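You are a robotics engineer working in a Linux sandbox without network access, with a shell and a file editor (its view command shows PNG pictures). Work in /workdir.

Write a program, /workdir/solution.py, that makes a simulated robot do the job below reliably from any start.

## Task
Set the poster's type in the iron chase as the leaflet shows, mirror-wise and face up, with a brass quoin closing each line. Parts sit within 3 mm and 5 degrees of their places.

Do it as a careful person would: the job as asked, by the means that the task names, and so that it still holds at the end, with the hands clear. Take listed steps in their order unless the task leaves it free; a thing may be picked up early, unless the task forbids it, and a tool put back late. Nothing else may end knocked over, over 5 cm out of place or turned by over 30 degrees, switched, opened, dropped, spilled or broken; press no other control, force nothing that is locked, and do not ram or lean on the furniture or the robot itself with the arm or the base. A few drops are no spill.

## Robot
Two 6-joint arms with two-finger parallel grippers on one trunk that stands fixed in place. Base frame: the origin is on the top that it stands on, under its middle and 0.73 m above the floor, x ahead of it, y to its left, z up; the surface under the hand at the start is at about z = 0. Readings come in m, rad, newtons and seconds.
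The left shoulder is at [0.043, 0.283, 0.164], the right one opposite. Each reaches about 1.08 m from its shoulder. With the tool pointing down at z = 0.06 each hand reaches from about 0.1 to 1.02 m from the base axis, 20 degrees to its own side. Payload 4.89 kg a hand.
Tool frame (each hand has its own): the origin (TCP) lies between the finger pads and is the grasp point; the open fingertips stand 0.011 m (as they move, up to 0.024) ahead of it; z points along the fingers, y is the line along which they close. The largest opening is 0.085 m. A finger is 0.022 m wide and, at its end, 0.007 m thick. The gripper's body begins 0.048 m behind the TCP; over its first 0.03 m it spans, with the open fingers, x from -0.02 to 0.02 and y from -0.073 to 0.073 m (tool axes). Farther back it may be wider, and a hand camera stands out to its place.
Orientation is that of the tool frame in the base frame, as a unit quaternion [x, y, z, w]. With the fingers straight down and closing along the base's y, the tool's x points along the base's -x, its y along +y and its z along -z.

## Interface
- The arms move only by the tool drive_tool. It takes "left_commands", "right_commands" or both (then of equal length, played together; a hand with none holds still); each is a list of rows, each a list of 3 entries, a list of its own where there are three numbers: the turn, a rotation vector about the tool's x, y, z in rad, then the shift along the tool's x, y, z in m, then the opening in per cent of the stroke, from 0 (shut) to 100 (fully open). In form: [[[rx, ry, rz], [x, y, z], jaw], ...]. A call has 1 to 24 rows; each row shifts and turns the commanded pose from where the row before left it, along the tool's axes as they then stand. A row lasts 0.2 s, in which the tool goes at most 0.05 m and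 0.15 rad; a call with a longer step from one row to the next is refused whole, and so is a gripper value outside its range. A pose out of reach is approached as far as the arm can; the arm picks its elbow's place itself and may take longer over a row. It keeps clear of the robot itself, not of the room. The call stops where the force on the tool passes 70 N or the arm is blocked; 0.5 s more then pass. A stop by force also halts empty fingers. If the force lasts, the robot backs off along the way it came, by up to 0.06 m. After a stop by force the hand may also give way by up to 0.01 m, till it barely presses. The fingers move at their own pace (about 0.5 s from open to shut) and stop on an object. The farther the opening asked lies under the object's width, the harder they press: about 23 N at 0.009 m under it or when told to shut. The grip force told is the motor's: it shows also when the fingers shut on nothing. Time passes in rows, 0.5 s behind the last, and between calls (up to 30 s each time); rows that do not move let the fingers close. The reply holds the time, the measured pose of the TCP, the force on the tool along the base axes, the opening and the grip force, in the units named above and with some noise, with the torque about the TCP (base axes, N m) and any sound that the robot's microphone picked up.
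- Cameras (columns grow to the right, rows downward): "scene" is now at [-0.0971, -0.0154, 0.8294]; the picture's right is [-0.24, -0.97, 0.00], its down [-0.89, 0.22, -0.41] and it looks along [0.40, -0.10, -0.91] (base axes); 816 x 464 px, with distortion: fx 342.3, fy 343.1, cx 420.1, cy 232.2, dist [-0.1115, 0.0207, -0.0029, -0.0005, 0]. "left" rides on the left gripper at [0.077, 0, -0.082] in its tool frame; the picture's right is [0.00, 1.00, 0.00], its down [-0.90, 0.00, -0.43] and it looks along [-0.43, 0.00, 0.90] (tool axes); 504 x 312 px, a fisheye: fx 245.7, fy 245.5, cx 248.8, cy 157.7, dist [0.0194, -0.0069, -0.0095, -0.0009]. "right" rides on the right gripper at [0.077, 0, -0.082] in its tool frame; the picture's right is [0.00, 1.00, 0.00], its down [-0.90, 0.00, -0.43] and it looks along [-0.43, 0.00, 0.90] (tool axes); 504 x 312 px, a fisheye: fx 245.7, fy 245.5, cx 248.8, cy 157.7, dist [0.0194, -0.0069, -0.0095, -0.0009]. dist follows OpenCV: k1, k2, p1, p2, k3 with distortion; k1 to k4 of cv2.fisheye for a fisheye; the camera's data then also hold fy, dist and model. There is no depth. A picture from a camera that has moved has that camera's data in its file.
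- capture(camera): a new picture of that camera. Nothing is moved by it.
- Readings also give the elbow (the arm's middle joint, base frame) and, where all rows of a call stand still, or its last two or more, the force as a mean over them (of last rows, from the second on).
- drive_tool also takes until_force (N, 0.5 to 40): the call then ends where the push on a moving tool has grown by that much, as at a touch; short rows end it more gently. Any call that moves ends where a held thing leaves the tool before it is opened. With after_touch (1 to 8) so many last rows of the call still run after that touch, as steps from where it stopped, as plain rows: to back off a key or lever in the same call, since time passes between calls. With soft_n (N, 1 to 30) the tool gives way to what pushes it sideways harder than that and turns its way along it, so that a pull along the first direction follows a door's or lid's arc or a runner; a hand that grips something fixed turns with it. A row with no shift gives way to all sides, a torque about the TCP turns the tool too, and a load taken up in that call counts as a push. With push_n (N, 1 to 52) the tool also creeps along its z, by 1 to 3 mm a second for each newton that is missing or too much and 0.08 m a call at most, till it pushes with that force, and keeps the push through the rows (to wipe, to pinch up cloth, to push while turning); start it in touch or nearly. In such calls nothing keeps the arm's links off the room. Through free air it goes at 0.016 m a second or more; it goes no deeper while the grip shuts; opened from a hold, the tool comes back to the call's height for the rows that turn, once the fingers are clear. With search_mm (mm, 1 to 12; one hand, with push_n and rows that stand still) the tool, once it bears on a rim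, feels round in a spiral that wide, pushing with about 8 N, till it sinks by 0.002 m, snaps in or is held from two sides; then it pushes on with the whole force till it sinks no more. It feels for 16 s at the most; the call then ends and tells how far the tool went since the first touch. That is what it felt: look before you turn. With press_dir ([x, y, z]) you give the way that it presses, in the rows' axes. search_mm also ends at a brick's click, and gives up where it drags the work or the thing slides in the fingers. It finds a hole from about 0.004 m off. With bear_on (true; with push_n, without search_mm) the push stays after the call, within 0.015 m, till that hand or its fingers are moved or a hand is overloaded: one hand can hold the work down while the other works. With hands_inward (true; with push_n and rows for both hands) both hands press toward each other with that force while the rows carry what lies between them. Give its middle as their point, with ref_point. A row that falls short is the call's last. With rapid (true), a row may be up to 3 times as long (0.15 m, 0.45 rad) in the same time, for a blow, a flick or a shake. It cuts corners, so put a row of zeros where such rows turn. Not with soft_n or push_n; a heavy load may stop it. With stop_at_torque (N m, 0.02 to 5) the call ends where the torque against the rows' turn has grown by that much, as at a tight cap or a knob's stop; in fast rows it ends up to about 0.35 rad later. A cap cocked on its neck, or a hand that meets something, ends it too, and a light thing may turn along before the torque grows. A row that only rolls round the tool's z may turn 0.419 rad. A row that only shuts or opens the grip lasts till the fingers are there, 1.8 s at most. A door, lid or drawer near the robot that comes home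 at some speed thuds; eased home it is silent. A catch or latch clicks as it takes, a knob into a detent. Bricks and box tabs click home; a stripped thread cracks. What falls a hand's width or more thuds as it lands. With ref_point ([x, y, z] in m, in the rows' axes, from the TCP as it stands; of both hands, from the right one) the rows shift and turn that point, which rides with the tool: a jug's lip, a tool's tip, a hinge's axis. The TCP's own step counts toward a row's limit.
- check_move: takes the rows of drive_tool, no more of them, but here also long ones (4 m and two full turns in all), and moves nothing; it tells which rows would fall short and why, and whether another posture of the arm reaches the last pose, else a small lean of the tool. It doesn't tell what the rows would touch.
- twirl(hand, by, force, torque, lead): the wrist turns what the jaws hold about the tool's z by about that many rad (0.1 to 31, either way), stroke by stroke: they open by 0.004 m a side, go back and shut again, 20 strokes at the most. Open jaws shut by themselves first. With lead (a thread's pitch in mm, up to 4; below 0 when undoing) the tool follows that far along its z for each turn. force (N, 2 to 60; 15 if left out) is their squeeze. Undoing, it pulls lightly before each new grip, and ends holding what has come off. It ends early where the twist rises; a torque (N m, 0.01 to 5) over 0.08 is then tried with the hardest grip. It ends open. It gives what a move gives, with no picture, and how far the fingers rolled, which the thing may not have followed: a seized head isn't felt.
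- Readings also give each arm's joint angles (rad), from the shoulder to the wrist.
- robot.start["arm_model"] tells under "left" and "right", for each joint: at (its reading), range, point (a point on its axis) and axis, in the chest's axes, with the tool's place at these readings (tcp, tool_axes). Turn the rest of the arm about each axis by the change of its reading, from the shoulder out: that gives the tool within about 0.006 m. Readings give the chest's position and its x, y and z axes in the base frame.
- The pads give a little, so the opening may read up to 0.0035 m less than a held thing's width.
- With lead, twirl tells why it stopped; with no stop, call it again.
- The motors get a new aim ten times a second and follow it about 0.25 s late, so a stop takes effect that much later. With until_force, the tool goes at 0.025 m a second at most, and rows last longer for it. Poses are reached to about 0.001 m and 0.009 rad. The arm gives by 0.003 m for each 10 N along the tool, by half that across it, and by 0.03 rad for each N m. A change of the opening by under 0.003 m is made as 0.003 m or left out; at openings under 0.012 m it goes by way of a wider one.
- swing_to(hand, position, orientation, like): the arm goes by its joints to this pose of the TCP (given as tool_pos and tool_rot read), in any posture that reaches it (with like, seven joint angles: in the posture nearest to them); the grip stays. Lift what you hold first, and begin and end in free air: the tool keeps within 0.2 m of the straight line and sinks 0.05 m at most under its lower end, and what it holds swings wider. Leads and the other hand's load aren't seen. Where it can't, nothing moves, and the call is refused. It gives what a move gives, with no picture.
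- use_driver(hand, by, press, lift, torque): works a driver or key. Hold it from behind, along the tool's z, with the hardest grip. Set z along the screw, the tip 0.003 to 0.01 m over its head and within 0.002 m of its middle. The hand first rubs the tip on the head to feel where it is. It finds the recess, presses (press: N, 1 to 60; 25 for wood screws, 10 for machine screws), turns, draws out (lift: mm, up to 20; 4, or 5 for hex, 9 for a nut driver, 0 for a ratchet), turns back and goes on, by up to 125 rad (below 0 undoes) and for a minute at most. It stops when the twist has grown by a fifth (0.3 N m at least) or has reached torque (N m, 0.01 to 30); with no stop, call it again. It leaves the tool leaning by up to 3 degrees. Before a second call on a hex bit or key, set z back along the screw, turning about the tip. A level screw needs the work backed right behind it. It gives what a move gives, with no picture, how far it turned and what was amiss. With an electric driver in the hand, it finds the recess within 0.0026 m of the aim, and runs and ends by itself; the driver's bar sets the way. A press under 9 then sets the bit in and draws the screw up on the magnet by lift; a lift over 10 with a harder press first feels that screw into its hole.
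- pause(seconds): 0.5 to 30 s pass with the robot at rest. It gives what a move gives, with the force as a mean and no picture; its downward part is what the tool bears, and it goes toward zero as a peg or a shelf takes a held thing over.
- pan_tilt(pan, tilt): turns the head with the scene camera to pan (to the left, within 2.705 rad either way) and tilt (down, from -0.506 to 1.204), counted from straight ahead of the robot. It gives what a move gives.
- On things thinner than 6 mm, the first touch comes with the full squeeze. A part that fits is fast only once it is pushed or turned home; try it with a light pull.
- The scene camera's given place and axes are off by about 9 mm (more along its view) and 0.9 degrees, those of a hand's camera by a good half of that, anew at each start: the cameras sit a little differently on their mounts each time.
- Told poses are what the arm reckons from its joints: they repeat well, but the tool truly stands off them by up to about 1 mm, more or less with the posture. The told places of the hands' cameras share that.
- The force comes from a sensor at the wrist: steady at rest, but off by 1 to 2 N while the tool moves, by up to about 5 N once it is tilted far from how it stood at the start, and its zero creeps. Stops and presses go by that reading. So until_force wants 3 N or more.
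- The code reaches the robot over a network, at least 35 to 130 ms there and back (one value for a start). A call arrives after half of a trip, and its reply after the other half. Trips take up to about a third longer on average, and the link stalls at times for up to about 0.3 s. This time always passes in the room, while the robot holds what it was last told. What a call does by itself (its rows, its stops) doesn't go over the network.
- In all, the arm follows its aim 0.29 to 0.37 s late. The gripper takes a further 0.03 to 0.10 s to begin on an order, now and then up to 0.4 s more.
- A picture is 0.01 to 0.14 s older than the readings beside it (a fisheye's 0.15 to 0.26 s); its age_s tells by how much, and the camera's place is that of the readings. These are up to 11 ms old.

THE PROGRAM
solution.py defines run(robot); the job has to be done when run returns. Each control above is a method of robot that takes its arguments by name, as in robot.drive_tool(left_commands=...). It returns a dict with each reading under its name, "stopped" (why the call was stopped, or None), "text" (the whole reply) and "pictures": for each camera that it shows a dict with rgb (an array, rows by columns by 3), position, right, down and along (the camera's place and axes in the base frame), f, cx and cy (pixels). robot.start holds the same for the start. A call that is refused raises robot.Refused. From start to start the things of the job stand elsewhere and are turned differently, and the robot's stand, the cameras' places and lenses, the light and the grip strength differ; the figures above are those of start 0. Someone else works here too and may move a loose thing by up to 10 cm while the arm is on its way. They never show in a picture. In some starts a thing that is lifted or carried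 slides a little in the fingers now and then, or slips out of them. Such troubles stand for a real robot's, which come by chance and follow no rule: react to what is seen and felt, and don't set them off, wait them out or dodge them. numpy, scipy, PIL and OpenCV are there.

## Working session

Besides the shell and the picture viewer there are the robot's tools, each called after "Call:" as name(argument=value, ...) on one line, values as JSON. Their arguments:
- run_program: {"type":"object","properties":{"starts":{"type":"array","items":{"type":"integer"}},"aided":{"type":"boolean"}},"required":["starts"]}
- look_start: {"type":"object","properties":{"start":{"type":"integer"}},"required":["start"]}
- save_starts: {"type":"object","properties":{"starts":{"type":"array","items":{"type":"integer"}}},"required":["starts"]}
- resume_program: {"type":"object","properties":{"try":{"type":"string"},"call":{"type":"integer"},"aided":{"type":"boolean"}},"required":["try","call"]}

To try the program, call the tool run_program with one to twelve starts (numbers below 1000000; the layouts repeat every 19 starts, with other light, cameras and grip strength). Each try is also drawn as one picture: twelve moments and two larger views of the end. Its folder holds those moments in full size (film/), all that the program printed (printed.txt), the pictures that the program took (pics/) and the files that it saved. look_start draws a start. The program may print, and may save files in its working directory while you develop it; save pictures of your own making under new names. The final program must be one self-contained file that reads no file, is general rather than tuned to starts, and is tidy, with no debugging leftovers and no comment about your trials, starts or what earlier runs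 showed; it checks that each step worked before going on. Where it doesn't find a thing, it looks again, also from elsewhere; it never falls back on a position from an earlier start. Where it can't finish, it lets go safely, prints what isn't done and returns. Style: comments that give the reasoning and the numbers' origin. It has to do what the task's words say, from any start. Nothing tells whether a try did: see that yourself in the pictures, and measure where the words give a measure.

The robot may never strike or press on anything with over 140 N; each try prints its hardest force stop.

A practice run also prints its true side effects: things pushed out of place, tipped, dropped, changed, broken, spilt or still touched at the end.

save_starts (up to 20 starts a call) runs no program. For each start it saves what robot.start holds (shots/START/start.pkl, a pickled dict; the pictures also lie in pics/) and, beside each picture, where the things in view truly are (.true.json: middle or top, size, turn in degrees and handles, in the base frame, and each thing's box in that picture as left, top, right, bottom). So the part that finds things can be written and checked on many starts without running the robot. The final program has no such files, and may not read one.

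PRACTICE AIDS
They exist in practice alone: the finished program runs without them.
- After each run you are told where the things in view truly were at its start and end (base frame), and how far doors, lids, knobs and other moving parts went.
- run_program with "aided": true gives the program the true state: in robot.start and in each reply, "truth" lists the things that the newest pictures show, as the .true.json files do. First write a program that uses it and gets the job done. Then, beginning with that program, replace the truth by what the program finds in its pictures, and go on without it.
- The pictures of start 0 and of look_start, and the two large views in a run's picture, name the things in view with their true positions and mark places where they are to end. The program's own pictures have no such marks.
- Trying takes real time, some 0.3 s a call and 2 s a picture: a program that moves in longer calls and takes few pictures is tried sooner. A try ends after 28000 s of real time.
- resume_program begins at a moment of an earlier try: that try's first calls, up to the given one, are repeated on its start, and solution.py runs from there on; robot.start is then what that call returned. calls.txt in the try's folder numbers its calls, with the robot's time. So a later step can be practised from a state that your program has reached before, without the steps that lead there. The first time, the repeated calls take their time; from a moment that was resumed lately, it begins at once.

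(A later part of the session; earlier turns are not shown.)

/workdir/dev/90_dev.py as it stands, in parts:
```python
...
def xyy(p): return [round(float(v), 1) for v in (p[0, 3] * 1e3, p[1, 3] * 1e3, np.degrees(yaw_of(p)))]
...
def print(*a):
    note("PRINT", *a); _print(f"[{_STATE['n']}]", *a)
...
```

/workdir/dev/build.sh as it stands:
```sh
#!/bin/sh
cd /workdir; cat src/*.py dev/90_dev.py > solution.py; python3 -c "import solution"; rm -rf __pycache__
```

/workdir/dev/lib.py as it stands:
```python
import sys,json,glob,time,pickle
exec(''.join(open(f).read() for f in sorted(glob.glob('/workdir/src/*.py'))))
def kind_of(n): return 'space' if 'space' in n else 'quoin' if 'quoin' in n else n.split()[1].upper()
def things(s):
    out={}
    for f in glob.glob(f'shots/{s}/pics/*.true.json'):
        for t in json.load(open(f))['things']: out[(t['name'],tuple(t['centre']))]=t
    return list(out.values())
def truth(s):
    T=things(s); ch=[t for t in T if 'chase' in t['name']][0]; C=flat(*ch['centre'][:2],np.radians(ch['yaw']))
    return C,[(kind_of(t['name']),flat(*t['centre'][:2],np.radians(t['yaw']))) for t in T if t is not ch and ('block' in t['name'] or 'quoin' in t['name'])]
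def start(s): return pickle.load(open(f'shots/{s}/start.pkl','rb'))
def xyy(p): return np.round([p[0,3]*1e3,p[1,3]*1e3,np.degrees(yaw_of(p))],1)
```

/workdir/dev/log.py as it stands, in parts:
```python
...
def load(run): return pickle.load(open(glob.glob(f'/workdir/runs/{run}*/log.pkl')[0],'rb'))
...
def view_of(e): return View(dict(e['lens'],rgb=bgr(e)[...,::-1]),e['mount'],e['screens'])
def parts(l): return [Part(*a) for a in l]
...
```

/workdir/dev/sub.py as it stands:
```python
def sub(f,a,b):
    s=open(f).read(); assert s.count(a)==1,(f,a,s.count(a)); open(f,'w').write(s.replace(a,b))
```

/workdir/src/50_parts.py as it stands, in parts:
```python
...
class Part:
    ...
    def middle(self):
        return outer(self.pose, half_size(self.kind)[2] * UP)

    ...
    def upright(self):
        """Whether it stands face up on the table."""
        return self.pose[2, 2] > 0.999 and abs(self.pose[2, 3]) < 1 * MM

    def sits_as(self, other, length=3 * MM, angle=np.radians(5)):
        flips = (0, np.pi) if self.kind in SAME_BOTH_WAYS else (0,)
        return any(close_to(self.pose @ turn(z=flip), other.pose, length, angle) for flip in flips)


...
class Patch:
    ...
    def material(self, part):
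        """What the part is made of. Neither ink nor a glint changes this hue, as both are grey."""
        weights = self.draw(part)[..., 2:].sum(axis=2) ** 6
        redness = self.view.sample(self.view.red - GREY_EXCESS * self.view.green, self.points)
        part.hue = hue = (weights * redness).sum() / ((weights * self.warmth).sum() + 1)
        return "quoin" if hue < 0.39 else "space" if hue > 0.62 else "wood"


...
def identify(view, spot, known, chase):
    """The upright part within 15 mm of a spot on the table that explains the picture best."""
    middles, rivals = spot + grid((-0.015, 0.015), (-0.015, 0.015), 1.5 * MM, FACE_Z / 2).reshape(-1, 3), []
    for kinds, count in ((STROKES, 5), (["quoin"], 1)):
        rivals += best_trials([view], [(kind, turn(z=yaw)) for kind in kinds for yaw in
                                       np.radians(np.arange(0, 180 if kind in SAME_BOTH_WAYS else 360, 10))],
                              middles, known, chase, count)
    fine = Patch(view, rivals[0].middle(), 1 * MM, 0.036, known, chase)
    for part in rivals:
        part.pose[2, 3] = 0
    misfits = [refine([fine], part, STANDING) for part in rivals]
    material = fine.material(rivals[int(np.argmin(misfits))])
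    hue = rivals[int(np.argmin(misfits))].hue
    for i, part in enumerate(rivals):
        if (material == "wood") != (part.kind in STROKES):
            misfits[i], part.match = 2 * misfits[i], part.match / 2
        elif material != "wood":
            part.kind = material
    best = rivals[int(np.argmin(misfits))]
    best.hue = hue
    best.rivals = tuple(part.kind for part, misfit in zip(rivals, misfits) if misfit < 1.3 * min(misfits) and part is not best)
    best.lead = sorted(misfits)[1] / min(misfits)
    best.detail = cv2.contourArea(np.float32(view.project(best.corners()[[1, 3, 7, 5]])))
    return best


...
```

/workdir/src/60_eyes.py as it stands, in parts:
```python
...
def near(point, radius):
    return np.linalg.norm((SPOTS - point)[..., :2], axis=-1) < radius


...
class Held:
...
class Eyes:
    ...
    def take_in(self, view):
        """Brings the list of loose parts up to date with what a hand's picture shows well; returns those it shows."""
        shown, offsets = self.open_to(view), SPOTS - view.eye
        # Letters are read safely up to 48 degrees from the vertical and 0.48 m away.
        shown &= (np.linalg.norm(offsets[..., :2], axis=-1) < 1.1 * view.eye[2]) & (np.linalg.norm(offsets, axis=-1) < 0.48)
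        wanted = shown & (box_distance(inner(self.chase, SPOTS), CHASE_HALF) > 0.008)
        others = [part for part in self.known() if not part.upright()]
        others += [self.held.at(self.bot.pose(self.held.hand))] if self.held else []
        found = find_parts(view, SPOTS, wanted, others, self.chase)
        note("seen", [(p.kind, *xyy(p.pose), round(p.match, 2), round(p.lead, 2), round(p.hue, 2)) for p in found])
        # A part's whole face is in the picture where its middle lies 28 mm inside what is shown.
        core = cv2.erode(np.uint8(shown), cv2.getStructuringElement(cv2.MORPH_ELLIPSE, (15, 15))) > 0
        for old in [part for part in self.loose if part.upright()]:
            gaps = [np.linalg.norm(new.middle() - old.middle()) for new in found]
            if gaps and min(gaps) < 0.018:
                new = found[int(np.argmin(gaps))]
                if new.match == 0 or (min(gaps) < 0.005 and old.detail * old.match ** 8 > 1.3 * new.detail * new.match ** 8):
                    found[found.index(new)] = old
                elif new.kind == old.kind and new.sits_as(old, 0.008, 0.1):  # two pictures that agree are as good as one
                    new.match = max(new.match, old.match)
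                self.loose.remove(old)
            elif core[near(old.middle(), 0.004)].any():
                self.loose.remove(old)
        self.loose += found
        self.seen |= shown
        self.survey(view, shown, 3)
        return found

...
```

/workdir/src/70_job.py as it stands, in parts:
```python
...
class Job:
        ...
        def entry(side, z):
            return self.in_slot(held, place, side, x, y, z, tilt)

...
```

Call:
run_program(starts=[17,14,0,2,4,5,7,9,11,13,18,16], aided=true)

```text
start 17: the program ran to its end; ended at 70 s after 56 calls; force stops 0; side effects: none; picture: runs/014_start17/film.png
truly, at the start (base frame, m): iron chase middle [0.205, -0.031, 0.009], turned -9.0 degrees; letter r type block middle [0.535, -0.225, 0.012], turned 83.0 degrees; letter o type block middle [0.367, -0.293, 0.012], turned -114.0 degrees; letter d type block middle [0.467, -0.408, 0.012], turned -51.0 degrees; letter a type block middle [0.407, -0.129, 0.012], turned 82.0 degrees; blank space block middle [0.349, 0.182, 0.01], turned -92.0 degrees; letter d type block middle [0.463, -0.055, 0.012], turned 34.0 degrees; letter e type block middle [0.318, -0.222, 0.012], turned -93.0 degrees; brass quoin middle [0.297, 0.343, 0.01], turned -174.0 degrees; letter l type block middle [0.387, 0.116, 0.012], turned -84.0 degrees; letter e type block middle [0.236, 0.42, 0.012], turned 165.0 degrees; letter i type block middle [0.396, 0.237, 0.012], turned 91.0 degrees; letter t type block middle [0.165, -0.179, 0.012], turned -101.0 degrees; letter u type block middle [0.46, 0.02, 0.012], turned 5.0 degrees; letter r type block middle [0.28, 0.281, 0.012], turned -179.0 degrees; brass quoin middle [0.397, -0.007, 0.01], turned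 145.0 degrees
truly, at the end (base frame, m): iron chase middle [0.205, -0.031, 0.009], turned -9.0 degrees; letter r type block middle [0.535, -0.225, 0.012], turned 83.0 degrees; letter o type block middle [0.367, -0.293, 0.012], turned -114.0 degrees; letter d type block middle [0.467, -0.408, 0.012], turned -51.0 degrees; letter a type block middle [0.407, -0.129, 0.012], turned 82.0 degrees; blank space block middle [0.349, 0.182, 0.01], turned -92.0 degrees; letter d type block middle [0.463, -0.055, 0.012], turned 34.0 degrees; letter e type block middle [0.318, -0.222, 0.012], turned -93.0 degrees; brass quoin middle [0.297, 0.343, 0.01], turned -174.0 degrees; letter l type block middle [0.387, 0.116, 0.012], turned -84.0 degrees; letter e type block middle [0.236, 0.42, 0.012], turned 165.0 degrees; letter i type block middle [0.396, 0.237, 0.012], turned 91.0 degrees; letter t type block middle [0.165, -0.179, 0.012], turned -101.0 degrees; letter u type block middle [0.46, 0.02, 0.012], turned 5.0 degrees; letter r type block middle [0.28, 0.281, 0.012], turned -179.0 degrees; letter a type block middle [0.056, 0.283, 0.012], turned 122.0 degrees
[56] Traceback (most recent call last):
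  File "solution.py", line 1721, in run
    _run(_Proxy(robot))
    ~~~~^^^^^^^^^^^^^^^
  File "solution.py", line 1658, in run
    job.do()
    ~~~~~~^^
  File "solution.py", line 1626, in do
    eyes.get_bearings()
    ~~~~~~~~~~~~~~~~~^^
  File "solution.py", line 1025, in get_bearings
    self.take_in(view)
    ~~~~~~~~~~~~^^^^^^
  File "solution.py", line 1115, in take_in
    note("seen", [(p.kind, *xyy(p.pose), round(p.match, 2), round(p.lead, 2), round(p.hue, 2)) for p in found])
                                                                  ^^^^^^
AttributeError: 'Part' object has no attribute 'lead'

pictures 12 calls 56 robot s 69.7 real s 64

start 14: the program ran to its end; ended at 69 s after 56 calls; force stops 0; side effects: none; picture: runs/014_start14/film.png
truly, at the start (base frame, m): iron chase middle [0.197, -0.005, 0.009], turned 1.0 degrees; letter r type block middle [0.304, -0.152, 0.012], turned -130.0 degrees; letter o type block middle [0.223, -0.305, 0.012], turned 9.0 degrees; letter d type block middle [0.206, -0.123, 0.012], turned -109.0 degrees; letter a type block middle [0.491, -0.249, 0.012], turned -98.0 degrees; blank space block middle [0.412, 0.296, 0.01], turned 29.0 degrees; letter d type block middle [0.462, -0.157, 0.012], turned -172.0 degrees; letter e type block middle [0.259, -0.392, 0.012], turned 114.0 degrees; brass quoin middle [0.305, 0.19, 0.01], turned -39.0 degrees; letter l type block middle [0.03, 0.288, 0.012], turned 107.0 degrees; letter e type block middle [0.282, 0.127, 0.012], turned 39.0 degrees; letter i type block middle [0.46, 0.0, 0.012], turned 124.0 degrees; letter t type block middle [0.121, -0.136, 0.012], turned -154.0 degrees; letter u type block middle [0.396, -0.007, 0.012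], turned 136.0 degrees; letter r type block middle [0.379, 0.071, 0.012], turned -12.0 degrees; letter a type block middle [0.186, 0.276, 0.012], turned 133.0 degrees
truly, at the end (base frame, m): iron chase middle [0.197, -0.005, 0.009], turned 1.0 degrees; letter r type block middle [0.304, -0.152, 0.012], turned -130.0 degrees; letter o type block middle [0.223, -0.305, 0.012], turned 9.0 degrees; letter d type block middle [0.206, -0.123, 0.012], turned -109.0 degrees; letter a type block middle [0.491, -0.249, 0.012], turned -98.0 degrees; blank space block middle [0.412, 0.296, 0.01], turned 29.0 degrees; letter d type block middle [0.462, -0.157, 0.012], turned -172.0 degrees; letter e type block middle [0.259, -0.392, 0.012], turned 114.0 degrees; brass quoin middle [0.305, 0.19, 0.01], turned -39.0 degrees; letter l type block middle [0.03, 0.288, 0.012], turned 107.0 degrees; letter e type block middle [0.282, 0.127, 0.012], turned 39.0 degrees; letter i type block middle [0.46, 0.0, 0.012], turned 124.0 degrees; letter t type block middle [0.121, -0.136, 0.012], turned -154.0 degrees; letter u type block middle [0.396, -0.007, 0.012], turned 136.0 degrees; letter r type block middle [0.379, 0.071, 0.012], turned -12.0 degrees; letter a type block middle [0.186, 0.276, 0.012], turned 133.0 degrees
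[56] Traceback (most recent call last):
  File "solution.py", line 1721, in run
    _run(_Proxy(robot))
    ~~~~^^^^^^^^^^^^^^^
  File "solution.py", line 1658, in run
    job.do()
    ~~~~~~^^
  File "solution.py", line 1626, in do
    eyes.get_bearings()
    ~~~~~~~~~~~~~~~~~^^
  File "solution.py", line 1025, in get_bearings
    self.take_in(view)
    ~~~~~~~~~~~~^^^^^^
  File "solution.py", line 1115, in take_in
    note("seen", [(p.kind, *xyy(p.pose), round(p.match, 2), round(p.lead, 2), round(p.hue, 2)) for p in found])
                                                                  ^^^^^^
AttributeError: 'Part' object has no attribute 'lead'

pictures 12 calls 56 robot s 69.1 real s 58

start 0: the program ran to its end; ended at 67 s after 55 calls; force stops 0; side effects: none; picture: runs/014_start0/film.png
truly, at the start (base frame, m): iron chase middle [0.357, -0.016, 0.009], turned -91.0 degrees; letter r type block middle [0.168, -0.246, 0.012], turned 27.0 degrees; letter o type block middle [0.199, -0.149, 0.012], turned -146.0 degrees; letter d type block middle [0.487, -0.346, 0.012], turned 54.0 degrees; letter a type block middle [0.331, -0.412, 0.012], turned 59.0 degrees; blank space block middle [0.196, 0.337, 0.01], turned -155.0 degrees; letter d type block middle [0.341, -0.203, 0.012], turned -88.0 degrees; letter e type block middle [0.467, -0.053, 0.012], turned -15.0 degrees; brass quoin middle [0.426, 0.215, 0.01], turned 121.0 degrees; letter l type block middle [0.222, 0.18, 0.012], turned -69.0 degrees; letter e type block middle [0.329, 0.292, 0.012], turned 128.0 degrees; letter i type block middle [0.55, 0.235, 0.012], turned 103.0 degrees; letter t type block middle [0.215, 0.084, 0.012], turned -31.0 degrees; letter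 u type block middle [0.198, 0.01, 0.012], turned 12.0 degrees; letter r type block middle [0.111, 0.227, 0.012], turned -93.0 degrees; letter a type block middle [0.314, 0.182, 0.012], turned 35.0 degrees
truly, at the end (base frame, m): iron chase middle [0.357, -0.016, 0.009], turned -91.0 degrees; letter r type block middle [0.168, -0.246, 0.012], turned 27.0 degrees; letter o type block middle [0.199, -0.149, 0.012], turned -146.0 degrees; letter d type block middle [0.487, -0.346, 0.012], turned 54.0 degrees; letter a type block middle [0.331, -0.412, 0.012], turned 59.0 degrees; blank space block middle [0.196, 0.337, 0.01], turned -155.0 degrees; letter d type block middle [0.341, -0.203, 0.012], turned -88.0 degrees; letter e type block middle [0.467, -0.053, 0.012], turned -15.0 degrees; brass quoin middle [0.426, 0.215, 0.01], turned 121.0 degrees; letter l type block middle [0.222, 0.18, 0.012], turned -69.0 degrees; letter e type block middle [0.329, 0.292, 0.012], turned 128.0 degrees; letter i type block middle [0.55, 0.235, 0.012], turned 103.0 degrees; letter t type block middle [0.215, 0.084, 0.012], turned -31.0 degrees; letter u type block middle [0.198, 0.01, 0.012], turned 12.0 degrees; letter r type block middle [0.111, 0.227, 0.012], turned -93.0 degrees; letter a type block middle [0.314, 0.182, 0.012], turned 35.0 degrees
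[55] Traceback (most recent call last):
  File "solution.py", line 1721, in run
    _run(_Proxy(robot))
    ~~~~^^^^^^^^^^^^^^^
  File "solution.py", line 1658, in run
    job.do()
    ~~~~~~^^
  File "solution.py", line 1626, in do
    eyes.get_bearings()
    ~~~~~~~~~~~~~~~~~^^
  File "solution.py", line 1025, in get_bearings
    self.take_in(view)
    ~~~~~~~~~~~~^^^^^^
  File "solution.py", line 1115, in take_in
    note("seen", [(p.kind, *xyy(p.pose), round(p.match, 2), round(p.lead, 2), round(p.hue, 2)) for p in found])
                                                                  ^^^^^^
AttributeError: 'Part' object has no attribute 'lead'

pictures 12 calls 55 robot s 66.8 real s 61

start 2: the program ran to its end; ended at 81 s after 61 calls; force stops 0; side effects: none; picture: runs/014_start2/film.png
truly, at the start (base frame, m): iron chase middle [0.27, 0.047, 0.009], turned 167.0 degrees; letter r type block middle [0.471, -0.123, 0.012], turned 159.0 degrees; letter o type block middle [0.509, -0.369, 0.012], turned 27.0 degrees; letter d type block middle [0.362, -0.102, 0.012], turned 7.0 degrees; letter a type block middle [0.209, -0.321, 0.012], turned 26.0 degrees; blank space block middle [0.431, 0.248, 0.01], turned 126.0 degrees; letter d type block middle [0.342, -0.275, 0.012], turned -32.0 degrees; letter e type block middle [0.473, -0.021, 0.012], turned -179.0 degrees; brass quoin middle [0.331, 0.251, 0.01], turned -126.0 degrees; letter l type block middle [0.55, 0.275, 0.012], turned -94.0 degrees; letter e type block middle [0.463, 0.158, 0.012], turned 111.0 degrees; letter i type block middle [0.14, 0.235, 0.012], turned 44.0 degrees; letter t type block middle [0.479, -0.229, 0.012], turned -96.0 degrees; letter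 u type block middle [0.441, 0.324, 0.012], turned 92.0 degrees; letter r type block middle [0.203, 0.309, 0.012], turned -178.0 degrees; letter a type block middle [0.447, 0.079, 0.012], turned 9.0 degrees
truly, at the end (base frame, m): iron chase middle [0.27, 0.047, 0.009], turned 167.0 degrees; letter r type block middle [0.471, -0.123, 0.012], turned 159.0 degrees; letter o type block middle [0.509, -0.369, 0.012], turned 27.0 degrees; letter d type block middle [0.362, -0.102, 0.012], turned 7.0 degrees; letter a type block middle [0.209, -0.321, 0.012], turned 26.0 degrees; blank space block middle [0.431, 0.248, 0.01], turned 126.0 degrees; letter d type block middle [0.342, -0.275, 0.012], turned -32.0 degrees; letter e type block middle [0.473, -0.021, 0.012], turned -179.0 degrees; brass quoin middle [0.331, 0.251, 0.01], turned -126.0 degrees; letter l type block middle [0.55, 0.275, 0.012], turned -94.0 degrees; letter e type block middle [0.463, 0.158, 0.012], turned 111.0 degrees; letter i type block middle [0.14, 0.235, 0.012], turned 44.0 degrees; letter t type block middle [0.479, -0.229, 0.012], turned -96.0 degrees; letter u type block middle [0.441, 0.324, 0.012], turned 92.0 degrees; letter r type block middle [0.203, 0.309, 0.012], turned -178.0 degrees; letter a type block middle [0.447, 0.079, 0.012], turned 9.0 degrees
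[61] Traceback (most recent call last):
  File "solution.py", line 1721, in run
    _run(_Proxy(robot))
    ~~~~^^^^^^^^^^^^^^^
  File "solution.py", line 1658, in run
    job.do()
    ~~~~~~^^
  File "solution.py", line 1626, in do
    eyes.get_bearings()
    ~~~~~~~~~~~~~~~~~^^
  File "solution.py", line 1025, in get_bearings
    self.take_in(view)
    ~~~~~~~~~~~~^^^^^^
  File "solution.py", line 1115, in take_in
    note("seen", [(p.kind, *xyy(p.pose), round(p.match, 2), round(p.lead, 2), round(p.hue, 2)) for p in found])
                                                                  ^^^^^^
AttributeError: 'Part' object has no attribute 'lead'

pictures 13 calls 61 robot s 80.7 real s 70

start 4: the program ran to its end; ended at 73 s after 56 calls; force stops 0; side effects: none; picture: runs/014_start4/film.png
truly, at the start (base frame, m): iron chase middle [0.305, -0.05, 0.009], turned -90.0 degrees; letter r type block middle [0.146, -0.206, 0.012], turned -82.0 degrees; letter o type block middle [0.322, -0.306, 0.012], turned 145.0 degrees; letter d type block middle [0.168, 0.035, 0.012], turned 0.0 degrees; letter a type block middle [0.252, -0.387, 0.012], turned 94.0 degrees; blank space block middle [0.311, 0.119, 0.01], turned -137.0 degrees; letter d type block middle [0.217, -0.291, 0.012], turned 50.0 degrees; letter e type block middle [0.181, -0.077, 0.012], turned -10.0 degrees; brass quoin middle [0.405, 0.12, 0.01], turned -6.0 degrees; letter l type block middle [0.389, -0.231, 0.012], turned -20.0 degrees; letter e type block middle [0.427, 0.245, 0.012], turned 54.0 degrees; letter i type block middle [0.244, 0.282, 0.012], turned 88.0 degrees; letter t type block middle [0.189, -0.149, 0.012], turned -1.0 degrees; letter u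 type block middle [0.503, 0.272, 0.012], turned -93.0 degrees; letter r type block middle [0.44, 0.042, 0.012], turned -96.0 degrees; letter a type block middle [0.077, 0.142, 0.012], turned -133.0 degrees
truly, at the end (base frame, m): iron chase middle [0.305, -0.05, 0.009], turned -90.0 degrees; letter r type block middle [0.146, -0.206, 0.012], turned -82.0 degrees; letter o type block middle [0.322, -0.306, 0.012], turned 145.0 degrees; letter d type block middle [0.168, 0.035, 0.012], turned 0.0 degrees; letter a type block middle [0.252, -0.387, 0.012], turned 94.0 degrees; blank space block middle [0.311, 0.119, 0.01], turned -137.0 degrees; letter d type block middle [0.217, -0.291, 0.012], turned 50.0 degrees; letter e type block middle [0.181, -0.077, 0.012], turned -10.0 degrees; brass quoin middle [0.405, 0.12, 0.01], turned -6.0 degrees; letter l type block middle [0.389, -0.231, 0.012], turned -20.0 degrees; letter e type block middle [0.427, 0.245, 0.012], turned 54.0 degrees; letter i type block middle [0.244, 0.282, 0.012], turned 88.0 degrees; letter t type block middle [0.189, -0.149, 0.012], turned -1.0 degrees; letter u type block middle [0.503, 0.272, 0.012], turned -93.0 degrees; letter r type block middle [0.44, 0.042, 0.012], turned -96.0 degrees; letter a type block middle [0.077, 0.142, 0.012], turned -133.0 degrees
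[56] Traceback (most recent call last):
  File "solution.py", line 1721, in run
    _run(_Proxy(robot))
    ~~~~^^^^^^^^^^^^^^^
  File "solution.py", line 1658, in run
    job.do()
    ~~~~~~^^
  File "solution.py", line 1626, in do
    eyes.get_bearings()
    ~~~~~~~~~~~~~~~~~^^
  File "solution.py", line 1025, in get_bearings
    self.take_in(view)
    ~~~~~~~~~~~~^^^^^^
  File "solution.py", line 1115, in take_in
    note("seen", [(p.kind, *xyy(p.pose), round(p.match, 2), round(p.lead, 2), round(p.hue, 2)) for p in found])
                                                                  ^^^^^^
AttributeError: 'Part' object has no attribute 'lead'

pictures 12 calls 56 robot s 72.9 real s 62

start 5: the program ran to its end; ended at 69 s after 56 calls; force stops 0; side effects: none; picture: runs/014_start5/film.png
truly, at the start (base frame, m): iron chase middle [0.301, -0.029, 0.009], turned -87.0 degrees; letter r type block middle [0.088, -0.12, 0.012], turned -113.0 degrees; letter o type block middle [0.382, -0.314, 0.012], turned 147.0 degrees; letter d type block middle [0.246, -0.246, 0.012], turned 142.0 degrees; letter a type block middle [0.447, -0.104, 0.012], turned 99.0 degrees; blank space block middle [0.34, 0.264, 0.01], turned -77.0 degrees; letter d type block middle [0.42, -0.226, 0.012], turned -60.0 degrees; letter e type block middle [0.252, -0.38, 0.012], turned 108.0 degrees; brass quoin middle [0.144, -0.049, 0.01], turned 167.0 degrees; letter l type block middle [0.525, 0.332, 0.012], turned 24.0 degrees; letter e type block middle [0.242, 0.27, 0.012], turned 12.0 degrees; letter i type block middle [0.181, 0.219, 0.012], turned 111.0 degrees; letter t type block middle [0.156, -0.332, 0.012], turned 14.0 degrees; letter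 u type block middle [0.455, 0.314, 0.012], turned -172.0 degrees; letter r type block middle [0.31, 0.201, 0.012], turned 99.0 degrees; letter a type block middle [0.118, 0.164, 0.012], turned 16.0 degrees
truly, at the end (base frame, m): iron chase middle [0.301, -0.029, 0.009], turned -87.0 degrees; letter r type block middle [0.088, -0.12, 0.012], turned -113.0 degrees; letter o type block middle [0.382, -0.314, 0.012], turned 147.0 degrees; letter d type block middle [0.246, -0.246, 0.012], turned 142.0 degrees; letter a type block middle [0.447, -0.104, 0.012], turned 99.0 degrees; blank space block middle [0.34, 0.264, 0.01], turned -77.0 degrees; letter d type block middle [0.42, -0.226, 0.012], turned -60.0 degrees; letter e type block middle [0.252, -0.38, 0.012], turned 108.0 degrees; brass quoin middle [0.144, -0.049, 0.01], turned 167.0 degrees; letter l type block middle [0.525, 0.332, 0.012], turned 24.0 degrees; letter e type block middle [0.242, 0.27, 0.012], turned 12.0 degrees; letter i type block middle [0.181, 0.219, 0.012], turned 111.0 degrees; letter t type block middle [0.156, -0.332, 0.012], turned 14.0 degrees; letter u type block middle [0.455, 0.314, 0.012], turned -172.0 degrees; letter r type block middle [0.31, 0.201, 0.012], turned 99.0 degrees; letter a type block middle [0.118, 0.164, 0.012], turned 16.0 degrees
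[56] Traceback (most recent call last):
  File "solution.py", line 1721, in run
    _run(_Proxy(robot))
    ~~~~^^^^^^^^^^^^^^^
  File "solution.py", line 1658, in run
    job.do()
    ~~~~~~^^
  File "solution.py", line 1626, in do
    eyes.get_bearings()
    ~~~~~~~~~~~~~~~~~^^
  File "solution.py", line 1025, in get_bearings
    self.take_in(view)
    ~~~~~~~~~~~~^^^^^^
  File "solution.py", line 1115, in take_in
    note("seen", [(p.kind, *xyy(p.pose), round(p.match, 2), round(p.lead, 2), round(p.hue, 2)) for p in found])
                                                                  ^^^^^^
AttributeError: 'Part' object has no attribute 'lead'

pictures 12 calls 56 robot s 69.1 real s 60

start 7: the program ran to its end; ended at 70 s after 58 calls; force stops 0; side effects: none; picture: runs/014_start7/film.png
truly, at the start (base frame, m): iron chase middle [0.37, -0.019, 0.009], turned -89.0 degrees; letter r type block middle [0.44, -0.443, 0.012], turned 43.0 degrees; letter o type block middle [0.546, -0.281, 0.012], turned -178.0 degrees; letter d type block middle [0.487, -0.003, 0.012], turned -166.0 degrees; letter a type block middle [0.22, -0.347, 0.012], turned -55.0 degrees; blank space block middle [0.304, 0.184, 0.01], turned 1.0 degrees; letter d type block middle [0.323, -0.237, 0.012], turned -44.0 degrees; letter e type block middle [0.426, -0.295, 0.012], turned 180.0 degrees; brass quoin middle [0.36, 0.158, 0.01], turned 14.0 degrees; letter l type block middle [0.395, 0.303, 0.012], turned 51.0 degrees; letter e type block middle [0.432, 0.185, 0.012], turned 160.0 degrees; letter i type block middle [0.201, 0.145, 0.012], turned 30.0 degrees; letter t type block middle [0.252, -0.189, 0.012], turned 124.0 degrees; letter u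 type block middle [0.171, -0.027, 0.012], turned -167.0 degrees; letter r type block middle [0.479, 0.341, 0.012], turned -102.0 degrees; letter a type block middle [0.191, 0.25, 0.012], turned 62.0 degrees
truly, at the end (base frame, m): iron chase middle [0.37, -0.019, 0.009], turned -89.0 degrees; letter r type block middle [0.44, -0.443, 0.012], turned 43.0 degrees; letter o type block middle [0.546, -0.281, 0.012], turned -178.0 degrees; letter d type block middle [0.487, -0.003, 0.012], turned -166.0 degrees; letter a type block middle [0.22, -0.347, 0.012], turned -55.0 degrees; blank space block middle [0.304, 0.184, 0.01], turned 1.0 degrees; letter d type block middle [0.323, -0.237, 0.012], turned -44.0 degrees; letter e type block middle [0.426, -0.295, 0.012], turned 180.0 degrees; brass quoin middle [0.36, 0.158, 0.01], turned 14.0 degrees; letter l type block middle [0.395, 0.303, 0.012], turned 51.0 degrees; letter e type block middle [0.432, 0.185, 0.012], turned 160.0 degrees; letter i type block middle [0.201, 0.145, 0.012], turned 30.0 degrees; letter t type block middle [0.252, -0.189, 0.012], turned 124.0 degrees; letter u type block middle [0.171, -0.027, 0.012], turned -167.0 degrees; letter r type block middle [0.479, 0.341, 0.012], turned -102.0 degrees; letter a type block middle [0.191, 0.25, 0.012], turned 62.0 degrees
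[58] Traceback (most recent call last):
  File "solution.py", line 1721, in run
    _run(_Proxy(robot))
    ~~~~^^^^^^^^^^^^^^^
  File "solution.py", line 1658, in run
    job.do()
    ~~~~~~^^
  File "solution.py", line 1626, in do
    eyes.get_bearings()
    ~~~~~~~~~~~~~~~~~^^
  File "solution.py", line 1025, in get_bearings
    self.take_in(view)
    ~~~~~~~~~~~~^^^^^^
  File "solution.py", line 1115, in take_in
    note("seen", [(p.kind, *xyy(p.pose), round(p.match, 2), round(p.lead, 2), round(p.hue, 2)) for p in found])
                                                                  ^^^^^^
AttributeError: 'Part' object has no attribute 'lead'

pictures 13 calls 58 robot s 70.0 real s 64

start 9: the program ran to its end; ended at 76 s after 59 calls; force stops 0; side effects: none; picture: runs/014_start9/film.png
truly, at the start (base frame, m): iron chase middle [0.362, 0.002, 0.009], turned -92.0 degrees; letter r type block middle [0.423, -0.274, 0.012], turned -22.0 degrees; letter o type block middle [0.215, -0.31, 0.012], turned 111.0 degrees; letter d type block middle [0.238, 0.021, 0.012], turned 70.0 degrees; letter a type block middle [0.202, -0.095, 0.012], turned 11.0 degrees; blank space block middle [0.275, 0.374, 0.01], turned -98.0 degrees; letter d type block middle [0.335, -0.317, 0.012], turned -114.0 degrees; letter e type block middle [0.497, -0.088, 0.012], turned 14.0 degrees; brass quoin middle [0.393, 0.291, 0.01], turned 84.0 degrees; letter l type block middle [0.505, 0.382, 0.012], turned -26.0 degrees; letter e type block middle [0.151, -0.033, 0.012], turned -116.0 degrees; letter i type block middle [0.394, 0.237, 0.012], turned -31.0 degrees; letter t type block middle [0.259, -0.207, 0.012], turned -131.0 degrees; letter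 u type block middle [0.231, 0.181, 0.012], turned -127.0 degrees; letter r type block middle [0.32, 0.198, 0.012], turned -59.0 degrees; letter a type block middle [0.486, 0.192, 0.012], turned -106.0 degrees
truly, at the end (base frame, m): iron chase middle [0.362, 0.002, 0.009], turned -92.0 degrees; letter r type block middle [0.423, -0.274, 0.012], turned -22.0 degrees; letter o type block middle [0.215, -0.31, 0.012], turned 111.0 degrees; letter d type block middle [0.238, 0.021, 0.012], turned 70.0 degrees; letter a type block middle [0.202, -0.095, 0.012], turned 11.0 degrees; blank space block middle [0.275, 0.374, 0.01], turned -98.0 degrees; letter d type block middle [0.335, -0.317, 0.012], turned -114.0 degrees; letter e type block middle [0.497, -0.088, 0.012], turned 14.0 degrees; brass quoin middle [0.393, 0.291, 0.01], turned 84.0 degrees; letter l type block middle [0.505, 0.382, 0.012], turned -26.0 degrees; letter e type block middle [0.151, -0.033, 0.012], turned -116.0 degrees; letter i type block middle [0.394, 0.237, 0.012], turned -31.0 degrees; letter t type block middle [0.259, -0.207, 0.012], turned -131.0 degrees; letter u type block middle [0.231, 0.181, 0.012], turned -127.0 degrees; letter r type block middle [0.32, 0.198, 0.012], turned -59.0 degrees; letter a type block middle [0.486, 0.192, 0.012], turned -106.0 degrees
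[59] Traceback (most recent call last):
  File "solution.py", line 1721, in run
    _run(_Proxy(robot))
    ~~~~^^^^^^^^^^^^^^^
  File "solution.py", line 1658, in run
    job.do()
    ~~~~~~^^
  File "solution.py", line 1626, in do
    eyes.get_bearings()
    ~~~~~~~~~~~~~~~~~^^
  File "solution.py", line 1025, in get_bearings
    self.take_in(view)
    ~~~~~~~~~~~~^^^^^^
  File "solution.py", line 1115, in take_in
    note("seen", [(p.kind, *xyy(p.pose), round(p.match, 2), round(p.lead, 2), round(p.hue, 2)) for p in found])
                                                                  ^^^^^^
AttributeError: 'Part' object has no attribute 'lead'

pictures 13 calls 59 robot s 75.5 real s 62

start 11: the program ran to its end; ended at 71 s after 56 calls; force stops 0; side effects: none; picture: runs/014_start11/film.png
truly, at the start (base frame, m): iron chase middle [0.305, -0.05, 0.009], turned -90.0 degrees; letter r type block middle [0.206, -0.28, 0.012], turned 50.0 degrees; letter o type block middle [0.323, -0.262, 0.012], turned 69.0 degrees; letter d type block middle [0.259, -0.358, 0.012], turned 118.0 degrees; letter a type block middle [0.086, -0.225, 0.012], turned -147.0 degrees; blank space block middle [0.379, 0.223, 0.01], turned -80.0 degrees; letter d type block middle [0.236, -0.435, 0.012], turned -108.0 degrees; letter e type block middle [0.235, -0.219, 0.012], turned -99.0 degrees; brass quoin middle [0.195, -0.034, 0.01], turned -10.0 degrees; letter l type block middle [0.319, 0.137, 0.012], turned -49.0 degrees; letter e type block middle [0.154, 0.269, 0.012], turned -155.0 degrees; letter i type block middle [0.257, 0.163, 0.012], turned 3.0 degrees; letter t type block middle [0.138, -0.038, 0.012], turned 93.0 degrees; letter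 u type block middle [0.081, 0.162, 0.012], turned -79.0 degrees; letter r type block middle [0.062, 0.223, 0.012], turned 44.0 degrees; letter a type block middle [0.248, 0.378, 0.012], turned 156.0 degrees
truly, at the end (base frame, m): iron chase middle [0.305, -0.05, 0.009], turned -90.0 degrees; letter r type block middle [0.206, -0.28, 0.012], turned 50.0 degrees; letter o type block middle [0.323, -0.262, 0.012], turned 69.0 degrees; letter d type block middle [0.259, -0.358, 0.012], turned 118.0 degrees; letter a type block middle [0.086, -0.225, 0.012], turned -147.0 degrees; blank space block middle [0.379, 0.223, 0.01], turned -80.0 degrees; letter d type block middle [0.236, -0.435, 0.012], turned -108.0 degrees; letter e type block middle [0.235, -0.219, 0.012], turned -99.0 degrees; brass quoin middle [0.195, -0.034, 0.01], turned -10.0 degrees; letter l type block middle [0.319, 0.137, 0.012], turned -49.0 degrees; letter e type block middle [0.154, 0.269, 0.012], turned -155.0 degrees; letter i type block middle [0.257, 0.163, 0.012], turned 3.0 degrees; letter t type block middle [0.138, -0.038, 0.012], turned 93.0 degrees; letter u type block middle [0.081, 0.162, 0.012], turned -79.0 degrees; letter r type block middle [0.062, 0.223, 0.012], turned 44.0 degrees; letter a type block middle [0.248, 0.378, 0.012], turned 156.0 degrees
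[56] Traceback (most recent call last):
  File "solution.py", line 1721, in run
    _run(_Proxy(robot))
    ~~~~^^^^^^^^^^^^^^^
  File "solution.py", line 1658, in run
    job.do()
    ~~~~~~^^
  File "solution.py", line 1626, in do
    eyes.get_bearings()
    ~~~~~~~~~~~~~~~~~^^
  File "solution.py", line 1025, in get_bearings
    self.take_in(view)
    ~~~~~~~~~~~~^^^^^^
  File "solution.py", line 1115, in take_in
    note("seen", [(p.kind, *xyy(p.pose), round(p.match, 2), round(p.lead, 2), round(p.hue, 2)) for p in found])
                                                                  ^^^^^^
AttributeError: 'Part' object has no attribute 'lead'

pictures 12 calls 56 robot s 70.7 real s 64

start 13: the program ran to its end; ended at 74 s after 59 calls; force stops 0; side effects: none; picture: runs/014_start13/film.png
truly, at the start (base frame, m): iron chase middle [0.354, 0.023, 0.009], turned -89.0 degrees; letter r type block middle [0.328, -0.343, 0.012], turned -60.0 degrees; letter o type block middle [0.3, -0.195, 0.012], turned -115.0 degrees; letter d type block middle [0.518, -0.022, 0.012], turned -92.0 degrees; letter a type block middle [0.448, -0.232, 0.012], turned 134.0 degrees; blank space block middle [0.399, 0.248, 0.01], turned 63.0 degrees; letter d type block middle [0.206, -0.351, 0.012], turned 92.0 degrees; letter e type block middle [0.143, -0.143, 0.012], turned 80.0 degrees; brass quoin middle [0.186, 0.096, 0.01], turned 32.0 degrees; letter l type block middle [0.51, 0.371, 0.012], turned -43.0 degrees; letter e type block middle [0.171, 0.032, 0.012], turned -39.0 degrees; letter i type block middle [0.155, 0.215, 0.012], turned -16.0 degrees; letter t type block middle [0.206, -0.058, 0.012], turned 177.0 degrees; letter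 u type block middle [0.332, 0.303, 0.012], turned 67.0 degrees; letter r type block middle [0.267, 0.239, 0.012], turned -106.0 degrees; letter a type block middle [0.472, 0.243, 0.012], turned 169.0 degrees
truly, at the end (base frame, m): iron chase middle [0.354, 0.023, 0.009], turned -89.0 degrees; letter r type block middle [0.328, -0.343, 0.012], turned -60.0 degrees; letter o type block middle [0.3, -0.195, 0.012], turned -115.0 degrees; letter d type block middle [0.518, -0.022, 0.012], turned -92.0 degrees; letter a type block middle [0.448, -0.232, 0.012], turned 134.0 degrees; blank space block middle [0.399, 0.248, 0.01], turned 63.0 degrees; letter d type block middle [0.206, -0.351, 0.012], turned 92.0 degrees; letter e type block middle [0.143, -0.143, 0.012], turned 80.0 degrees; brass quoin middle [0.186, 0.096, 0.01], turned 32.0 degrees; letter l type block middle [0.51, 0.371, 0.012], turned -43.0 degrees; letter e type block middle [0.171, 0.032, 0.012], turned -39.0 degrees; letter i type block middle [0.155, 0.215, 0.012], turned -16.0 degrees; letter t type block middle [0.206, -0.058, 0.012], turned 177.0 degrees; letter u type block middle [0.332, 0.303, 0.012], turned 67.0 degrees; letter r type block middle [0.267, 0.239, 0.012], turned -106.0 degrees; letter a type block middle [0.472, 0.243, 0.012], turned 169.0 degrees
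[59] Traceback (most recent call last):
  File "solution.py", line 1721, in run
    _run(_Proxy(robot))
    ~~~~^^^^^^^^^^^^^^^
  File "solution.py", line 1658, in run
    job.do()
    ~~~~~~^^
  File "solution.py", line 1626, in do
    eyes.get_bearings()
    ~~~~~~~~~~~~~~~~~^^
  File "solution.py", line 1025, in get_bearings
    self.take_in(view)
    ~~~~~~~~~~~~^^^^^^
  File "solution.py", line 1115, in take_in
    note("seen", [(p.kind, *xyy(p.pose), round(p.match, 2), round(p.lead, 2), round(p.hue, 2)) for p in found])
                                                                  ^^^^^^
AttributeError: 'Part' object has no attribute 'lead'

pictures 13 calls 59 robot s 73.7 real s 62

start 18: the program ran to its end; ended at 74 s after 59 calls; force stops 0; side effects: none; picture: runs/014_start18/film.png
truly, at the start (base frame, m): iron chase middle [0.355, 0.027, 0.009], turned -85.0 degrees; letter r type block middle [0.196, 0.041, 0.012], turned 53.0 degrees; letter o type block middle [0.191, -0.22, 0.012], turned 159.0 degrees; letter d type block middle [0.38, -0.325, 0.012], turned -55.0 degrees; letter a type block middle [0.395, -0.186, 0.012], turned 66.0 degrees; blank space block middle [0.372, 0.351, 0.01], turned -167.0 degrees; letter d type block middle [0.281, -0.161, 0.012], turned -171.0 degrees; letter e type block middle [0.084, -0.031, 0.012], turned 43.0 degrees; brass quoin middle [0.081, 0.204, 0.01], turned -91.0 degrees; letter l type block middle [0.604, 0.363, 0.012], turned -155.0 degrees; letter e type block middle [0.514, 0.128, 0.012], turned 55.0 degrees; letter i type block middle [0.111, 0.156, 0.012], turned -57.0 degrees; letter t type block middle [0.506, 0.018, 0.012], turned -85.0 degrees; letter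 u type block middle [0.44, 0.339, 0.012], turned 86.0 degrees; letter r type block middle [0.268, 0.336, 0.012], turned 52.0 degrees; letter a type block middle [0.303, 0.456, 0.012], turned 51.0 degrees
truly, at the end (base frame, m): iron chase middle [0.355, 0.027, 0.009], turned -85.0 degrees; letter r type block middle [0.196, 0.041, 0.012], turned 53.0 degrees; letter o type block middle [0.191, -0.22, 0.012], turned 159.0 degrees; letter d type block middle [0.38, -0.325, 0.012], turned -55.0 degrees; letter a type block middle [0.395, -0.186, 0.012], turned 66.0 degrees; blank space block middle [0.372, 0.351, 0.01], turned -167.0 degrees; letter d type block middle [0.281, -0.161, 0.012], turned -171.0 degrees; letter e type block middle [0.084, -0.031, 0.012], turned 43.0 degrees; brass quoin middle [0.081, 0.204, 0.01], turned -91.0 degrees; letter l type block middle [0.604, 0.363, 0.012], turned -155.0 degrees; letter e type block middle [0.514, 0.128, 0.012], turned 55.0 degrees; letter i type block middle [0.111, 0.156, 0.012], turned -57.0 degrees; letter t type block middle [0.506, 0.018, 0.012], turned -85.0 degrees; letter u type block middle [0.44, 0.339, 0.012], turned 86.0 degrees; letter r type block middle [0.268, 0.336, 0.012], turned 52.0 degrees; letter a type block middle [0.303, 0.456, 0.012], turned 51.0 degrees
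[59] Traceback (most recent call last):
  File "solution.py", line 1721, in run
    _run(_Proxy(robot))
    ~~~~^^^^^^^^^^^^^^^
  File "solution.py", line 1658, in run
    job.do()
    ~~~~~~^^
  File "solution.py", line 1626, in do
    eyes.get_bearings()
    ~~~~~~~~~~~~~~~~~^^
  File "solution.py", line 1025, in get_bearings
    self.take_in(view)
    ~~~~~~~~~~~~^^^^^^
  File "solution.py", line 1115, in take_in
    note("seen", [(p.kind, *xyy(p.pose), round(p.match, 2), round(p.lead, 2), round(p.hue, 2)) for p in found])
                                                                  ^^^^^^
AttributeError: 'Part' object has no attribute 'lead'

pictures 13 calls 59 robot s 73.8 real s 63

start 16: the program ran to its end; ended at 73 s after 58 calls; force stops 0; side effects: none; picture: runs/014_start16/film.png
truly, at the start (base frame, m): iron chase middle [0.325, 0.174, 0.009], turned -1.0 degrees; letter r type block middle [0.19, 0.06, 0.012], turned 92.0 degrees; letter o type block middle [0.4, -0.234, 0.012], turned 8.0 degrees; letter d type block middle [0.311, -0.151, 0.012], turned -97.0 degrees; letter a type block middle [0.432, 0.004, 0.012], turned 32.0 degrees; blank space block middle [0.214, 0.481, 0.01], turned -145.0 degrees; letter d type block middle [0.149, -0.088, 0.012], turned -179.0 degrees; letter e type block middle [0.207, -0.218, 0.012], turned 149.0 degrees; brass quoin middle [0.447, 0.386, 0.01], turned -66.0 degrees; letter l type block middle [0.565, 0.421, 0.012], turned 180.0 degrees; letter e type block middle [0.118, 0.089, 0.012], turned 169.0 degrees; letter i type block middle [0.341, 0.387, 0.012], turned -4.0 degrees; letter t type block middle [0.483, -0.169, 0.012], turned 52.0 degrees; letter u type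 block middle [0.452, 0.299, 0.012], turned 127.0 degrees; letter r type block middle [0.497, 0.083, 0.012], turned -130.0 degrees; letter a type block middle [0.175, 0.338, 0.012], turned 174.0 degrees
truly, at the end (base frame, m): iron chase middle [0.325, 0.174, 0.009], turned -1.0 degrees; letter r type block middle [0.19, 0.06, 0.012], turned 92.0 degrees; letter o type block middle [0.4, -0.234, 0.012], turned 8.0 degrees; letter d type block middle [0.311, -0.151, 0.012], turned -97.0 degrees; letter a type block middle [0.432, 0.004, 0.012], turned 32.0 degrees; blank space block middle [0.214, 0.481, 0.01], turned -145.0 degrees; letter d type block middle [0.149, -0.088, 0.012], turned -179.0 degrees; letter e type block middle [0.207, -0.218, 0.012], turned 149.0 degrees; brass quoin middle [0.447, 0.386, 0.01], turned -66.0 degrees; letter l type block middle [0.565, 0.421, 0.012], turned 180.0 degrees; letter e type block middle [0.118, 0.089, 0.012], turned 169.0 degrees; letter i type block middle [0.341, 0.387, 0.012], turned -4.0 degrees; letter t type block middle [0.483, -0.169, 0.012], turned 52.0 degrees; letter u type block middle [0.452, 0.299, 0.012], turned 127.0 degrees; letter r type block middle [0.497, 0.083, 0.012], turned -130.0 degrees; letter a type block middle [0.175, 0.338, 0.012], turned 174.0 degrees
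[58] Traceback (most recent call last):
  File "solution.py", line 1721, in run
    _run(_Proxy(robot))
    ~~~~^^^^^^^^^^^^^^^
  File "solution.py", line 1658, in run
    job.do()
    ~~~~~~^^
  File "solution.py", line 1626, in do
    eyes.get_bearings()
    ~~~~~~~~~~~~~~~~~^^
  File "solution.py", line 1025, in get_bearings
    self.take_in(view)
    ~~~~~~~~~~~~^^^^^^
  File "solution.py", line 1115, in take_in
    note("seen", [(p.kind, *xyy(p.pose), round(p.match, 2), round(p.lead, 2), round(p.hue, 2)) for p in found])
                                                                  ^^^^^^
AttributeError: 'Part' object has no attribute 'lead'

pictures 12 calls 58 robot s 73.2 real s 64
```

```bash
cd /workdir && python3 - <<'EOF'
exec(open('dev/sub.py').read())
f='src/50_parts.py'
sub(f,"part.hue = hue =","hue =")
sub(f,"    hue = rivals[int(np.argmin(misfits))].hue\n","")
sub(f,"    best.hue = hue\n","")
sub(f,"    best.lead = sorted(misfits)[1] / min(misfits)\n","")
sub('src/60_eyes.py',", round(p.lead, 2), round(p.hue, 2))",", *p.rivals)")
EOF
cat > dev/replay.py <<'EOF'
# feeds a run's pictures to take_in, and compares the list of loose parts with the start's truth
exec(open('/workdir/dev/log.py').read().split("if __name__")[0])
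class R:
    def __init__(s,st): s.start=st
run=sys.argv[1]; L=load(run); s=int(run.split('start')[1])%19
job=Job(R(start(s))); E=job.eyes
for e in L:
    if not int(sys.argv[2])<=e['n']<=int(sys.argv[3]) or e['camera']=='scene': continue
    E.chase=e['chase']; job.bot.leaflet=e['leaflet']; E.held=e['held'] and Held(**e['held'])
    if not E.loose: E.loose=parts(e['loose'])
    E.set=dict(enumerate(parts(e['set']))); job.bot.pose=lambda h:e['tool'][h]
    print(e['n'],end=' '); E.take_in(view_of(e))
print([(p.kind,*xyy(p.pose).tolist(),round(float(p.match),2)) for p in E.loose])
EOF
python3 dev/replay.py 013_start17 70 97 | sed 's/np.float..//g' | cut -c1-700; sh dev/build.sh
```

```text
71 seen [('quoin', (297.1), (344.1), (6.6), (0.99)), ('E', (235.8), (420.9), (165.4), (0.98)), ('R', (281.0), (281.9), (-178.6), 0.0), ('A', (56.2), (282.4), (122.2), (0.91))]
75 seen [('A', (405.7), (-129.9), (82.6), 0.0), ('R', (534.3), (-225.7), (83.6), (0.84))]
79 seen [('quoin', (296.5), (342.5), (6.4), 0.0), ('I', (396.8), (236.7), (92.3), (0.97)), ('A', (56.2), (281.2), (121.4), 0.0), ('R', (279.6), (280.6), (-179.4), (0.93))]
88 seen [('quoin', (395.8), (-8.2), (145.1), (1.0)), ('U', (458.7), (20.5), (6.3), (0.97)), ('O', (367.4), (-294.2), (65.8), (0.94)), ('D', (462.2), (-54.7), (34.4), (0.97)), ('E', (317.6), (-224.1), (-88.6), 0.0), ('A', (406.2), (-128.9), (82.9), 0.0), ('quoin', (512.8), (-220.2), (31.5), 0.0, 'I')]
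96 seen [('quoin', (396.2), (-8.6), (145.1), 0.0), ('R', (535.7), (-224.2), (83.8), 0.0), ('E', (318.7), (-222.4), (-91.2), 0.0, 'E'), ('A', (407.6), (-128.4), (81.6), 0.0), ('D', (463.8), (-55.2), (37.4), 0.0)]
[('T', 165.1, -179.4, -100.4, 0.99), ('D', 466.1, -408.3, -50.8, 0.97), ('L', 385.0, 114.0, -82.9, 0.99), ('space', 349.6, 183.5, 88.3, 0.99), ('E', 235.8, 420.9, 165.4, 0.98), ('quoin', 297.1, 344.1, 6.6, 0.99), ('I', 396.8, 236.7, 92.3, 0.99), ('A', 56.2, 282.4, 122.2, 0.91), ('R', 279.6, 280.6, -179.4, 0.94), ('U', 458.7, 20.5, 6.3, 0.97), ('O', 367.4, -294.2, 65.8, 0.99), ('quoin', 512.8, -220.2, 31.5, 0.0), ('quoin', 395.8, -8.2, 145.1, 1.0), ('R', 534.3, -225.7, 83.6, 0.98), ('E', 318.7, -221.7, -92.3, 0.98), ('A', 402.4, -129.0, 82.3, 0.97), ('D', 462.2, -54.7, 34.4, 0.97)]
```

```bash
cd /workdir && python3 - <<'EOF'
exec(open('dev/sub.py').read())
s=open('src/60_eyes.py').read()
a=s.index("        for old in [part for part in self.loose if part.upright()]:"); b=s.index("        self.loose += found")
s=s[:a]+'''        for old in [part for part in self.loose if part.upright()]:
            gap, new = min(((np.linalg.norm(new.middle() - old.middle()), new) for new in found),
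                           key=lambda entry: entry[0], default=(np.inf, old))
            if gap < (0.018 if new.match else 0.03):
                if not new.match or (gap < 0.005 and old.detail * old.match ** 8 > 1.3 * new.detail * new.match ** 8):
                    found[found.index(new)] = old
                elif new.kind == old.kind and new.sits_as(old, 0.008, 0.1):  # the two pictures bear each other out
                    new.match = max(new.match, old.match)
                self.loose.remove(old)
            elif core[near(old.middle(), 0.004)].any():
                self.loose.remove(old)
'''+s[b:]
open('src/60_eyes.py','w').write(s)
EOF
python3 dev/replay.py 013_start17 70 97 | sed 's/np.float..//g' | cut -c1-700 | tail -1; sh dev/build.sh
```

```text
[('T', 165.1, -179.4, -100.4, 0.99), ('D', 466.1, -408.3, -50.8, 0.97), ('L', 385.0, 114.0, -82.9, 0.99), ('space', 349.6, 183.5, 88.3, 0.99), ('E', 235.8, 420.9, 165.4, 0.98), ('quoin', 297.1, 344.1, 6.6, 0.99), ('I', 396.8, 236.7, 92.3, 0.99), ('A', 56.2, 282.4, 122.2, 0.91), ('R', 279.6, 280.6, -179.4, 0.94), ('U', 458.7, 20.5, 6.3, 0.97), ('O', 367.4, -294.2, 65.8, 0.99), ('quoin', 395.8, -8.2, 145.1, 1.0), ('R', 534.3, -225.7, 83.6, 0.98), ('E', 318.7, -221.7, -92.3, 0.98), ('A', 402.4, -129.0, 82.3, 0.97), ('D', 462.2, -54.7, 34.4, 0.97)]
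```

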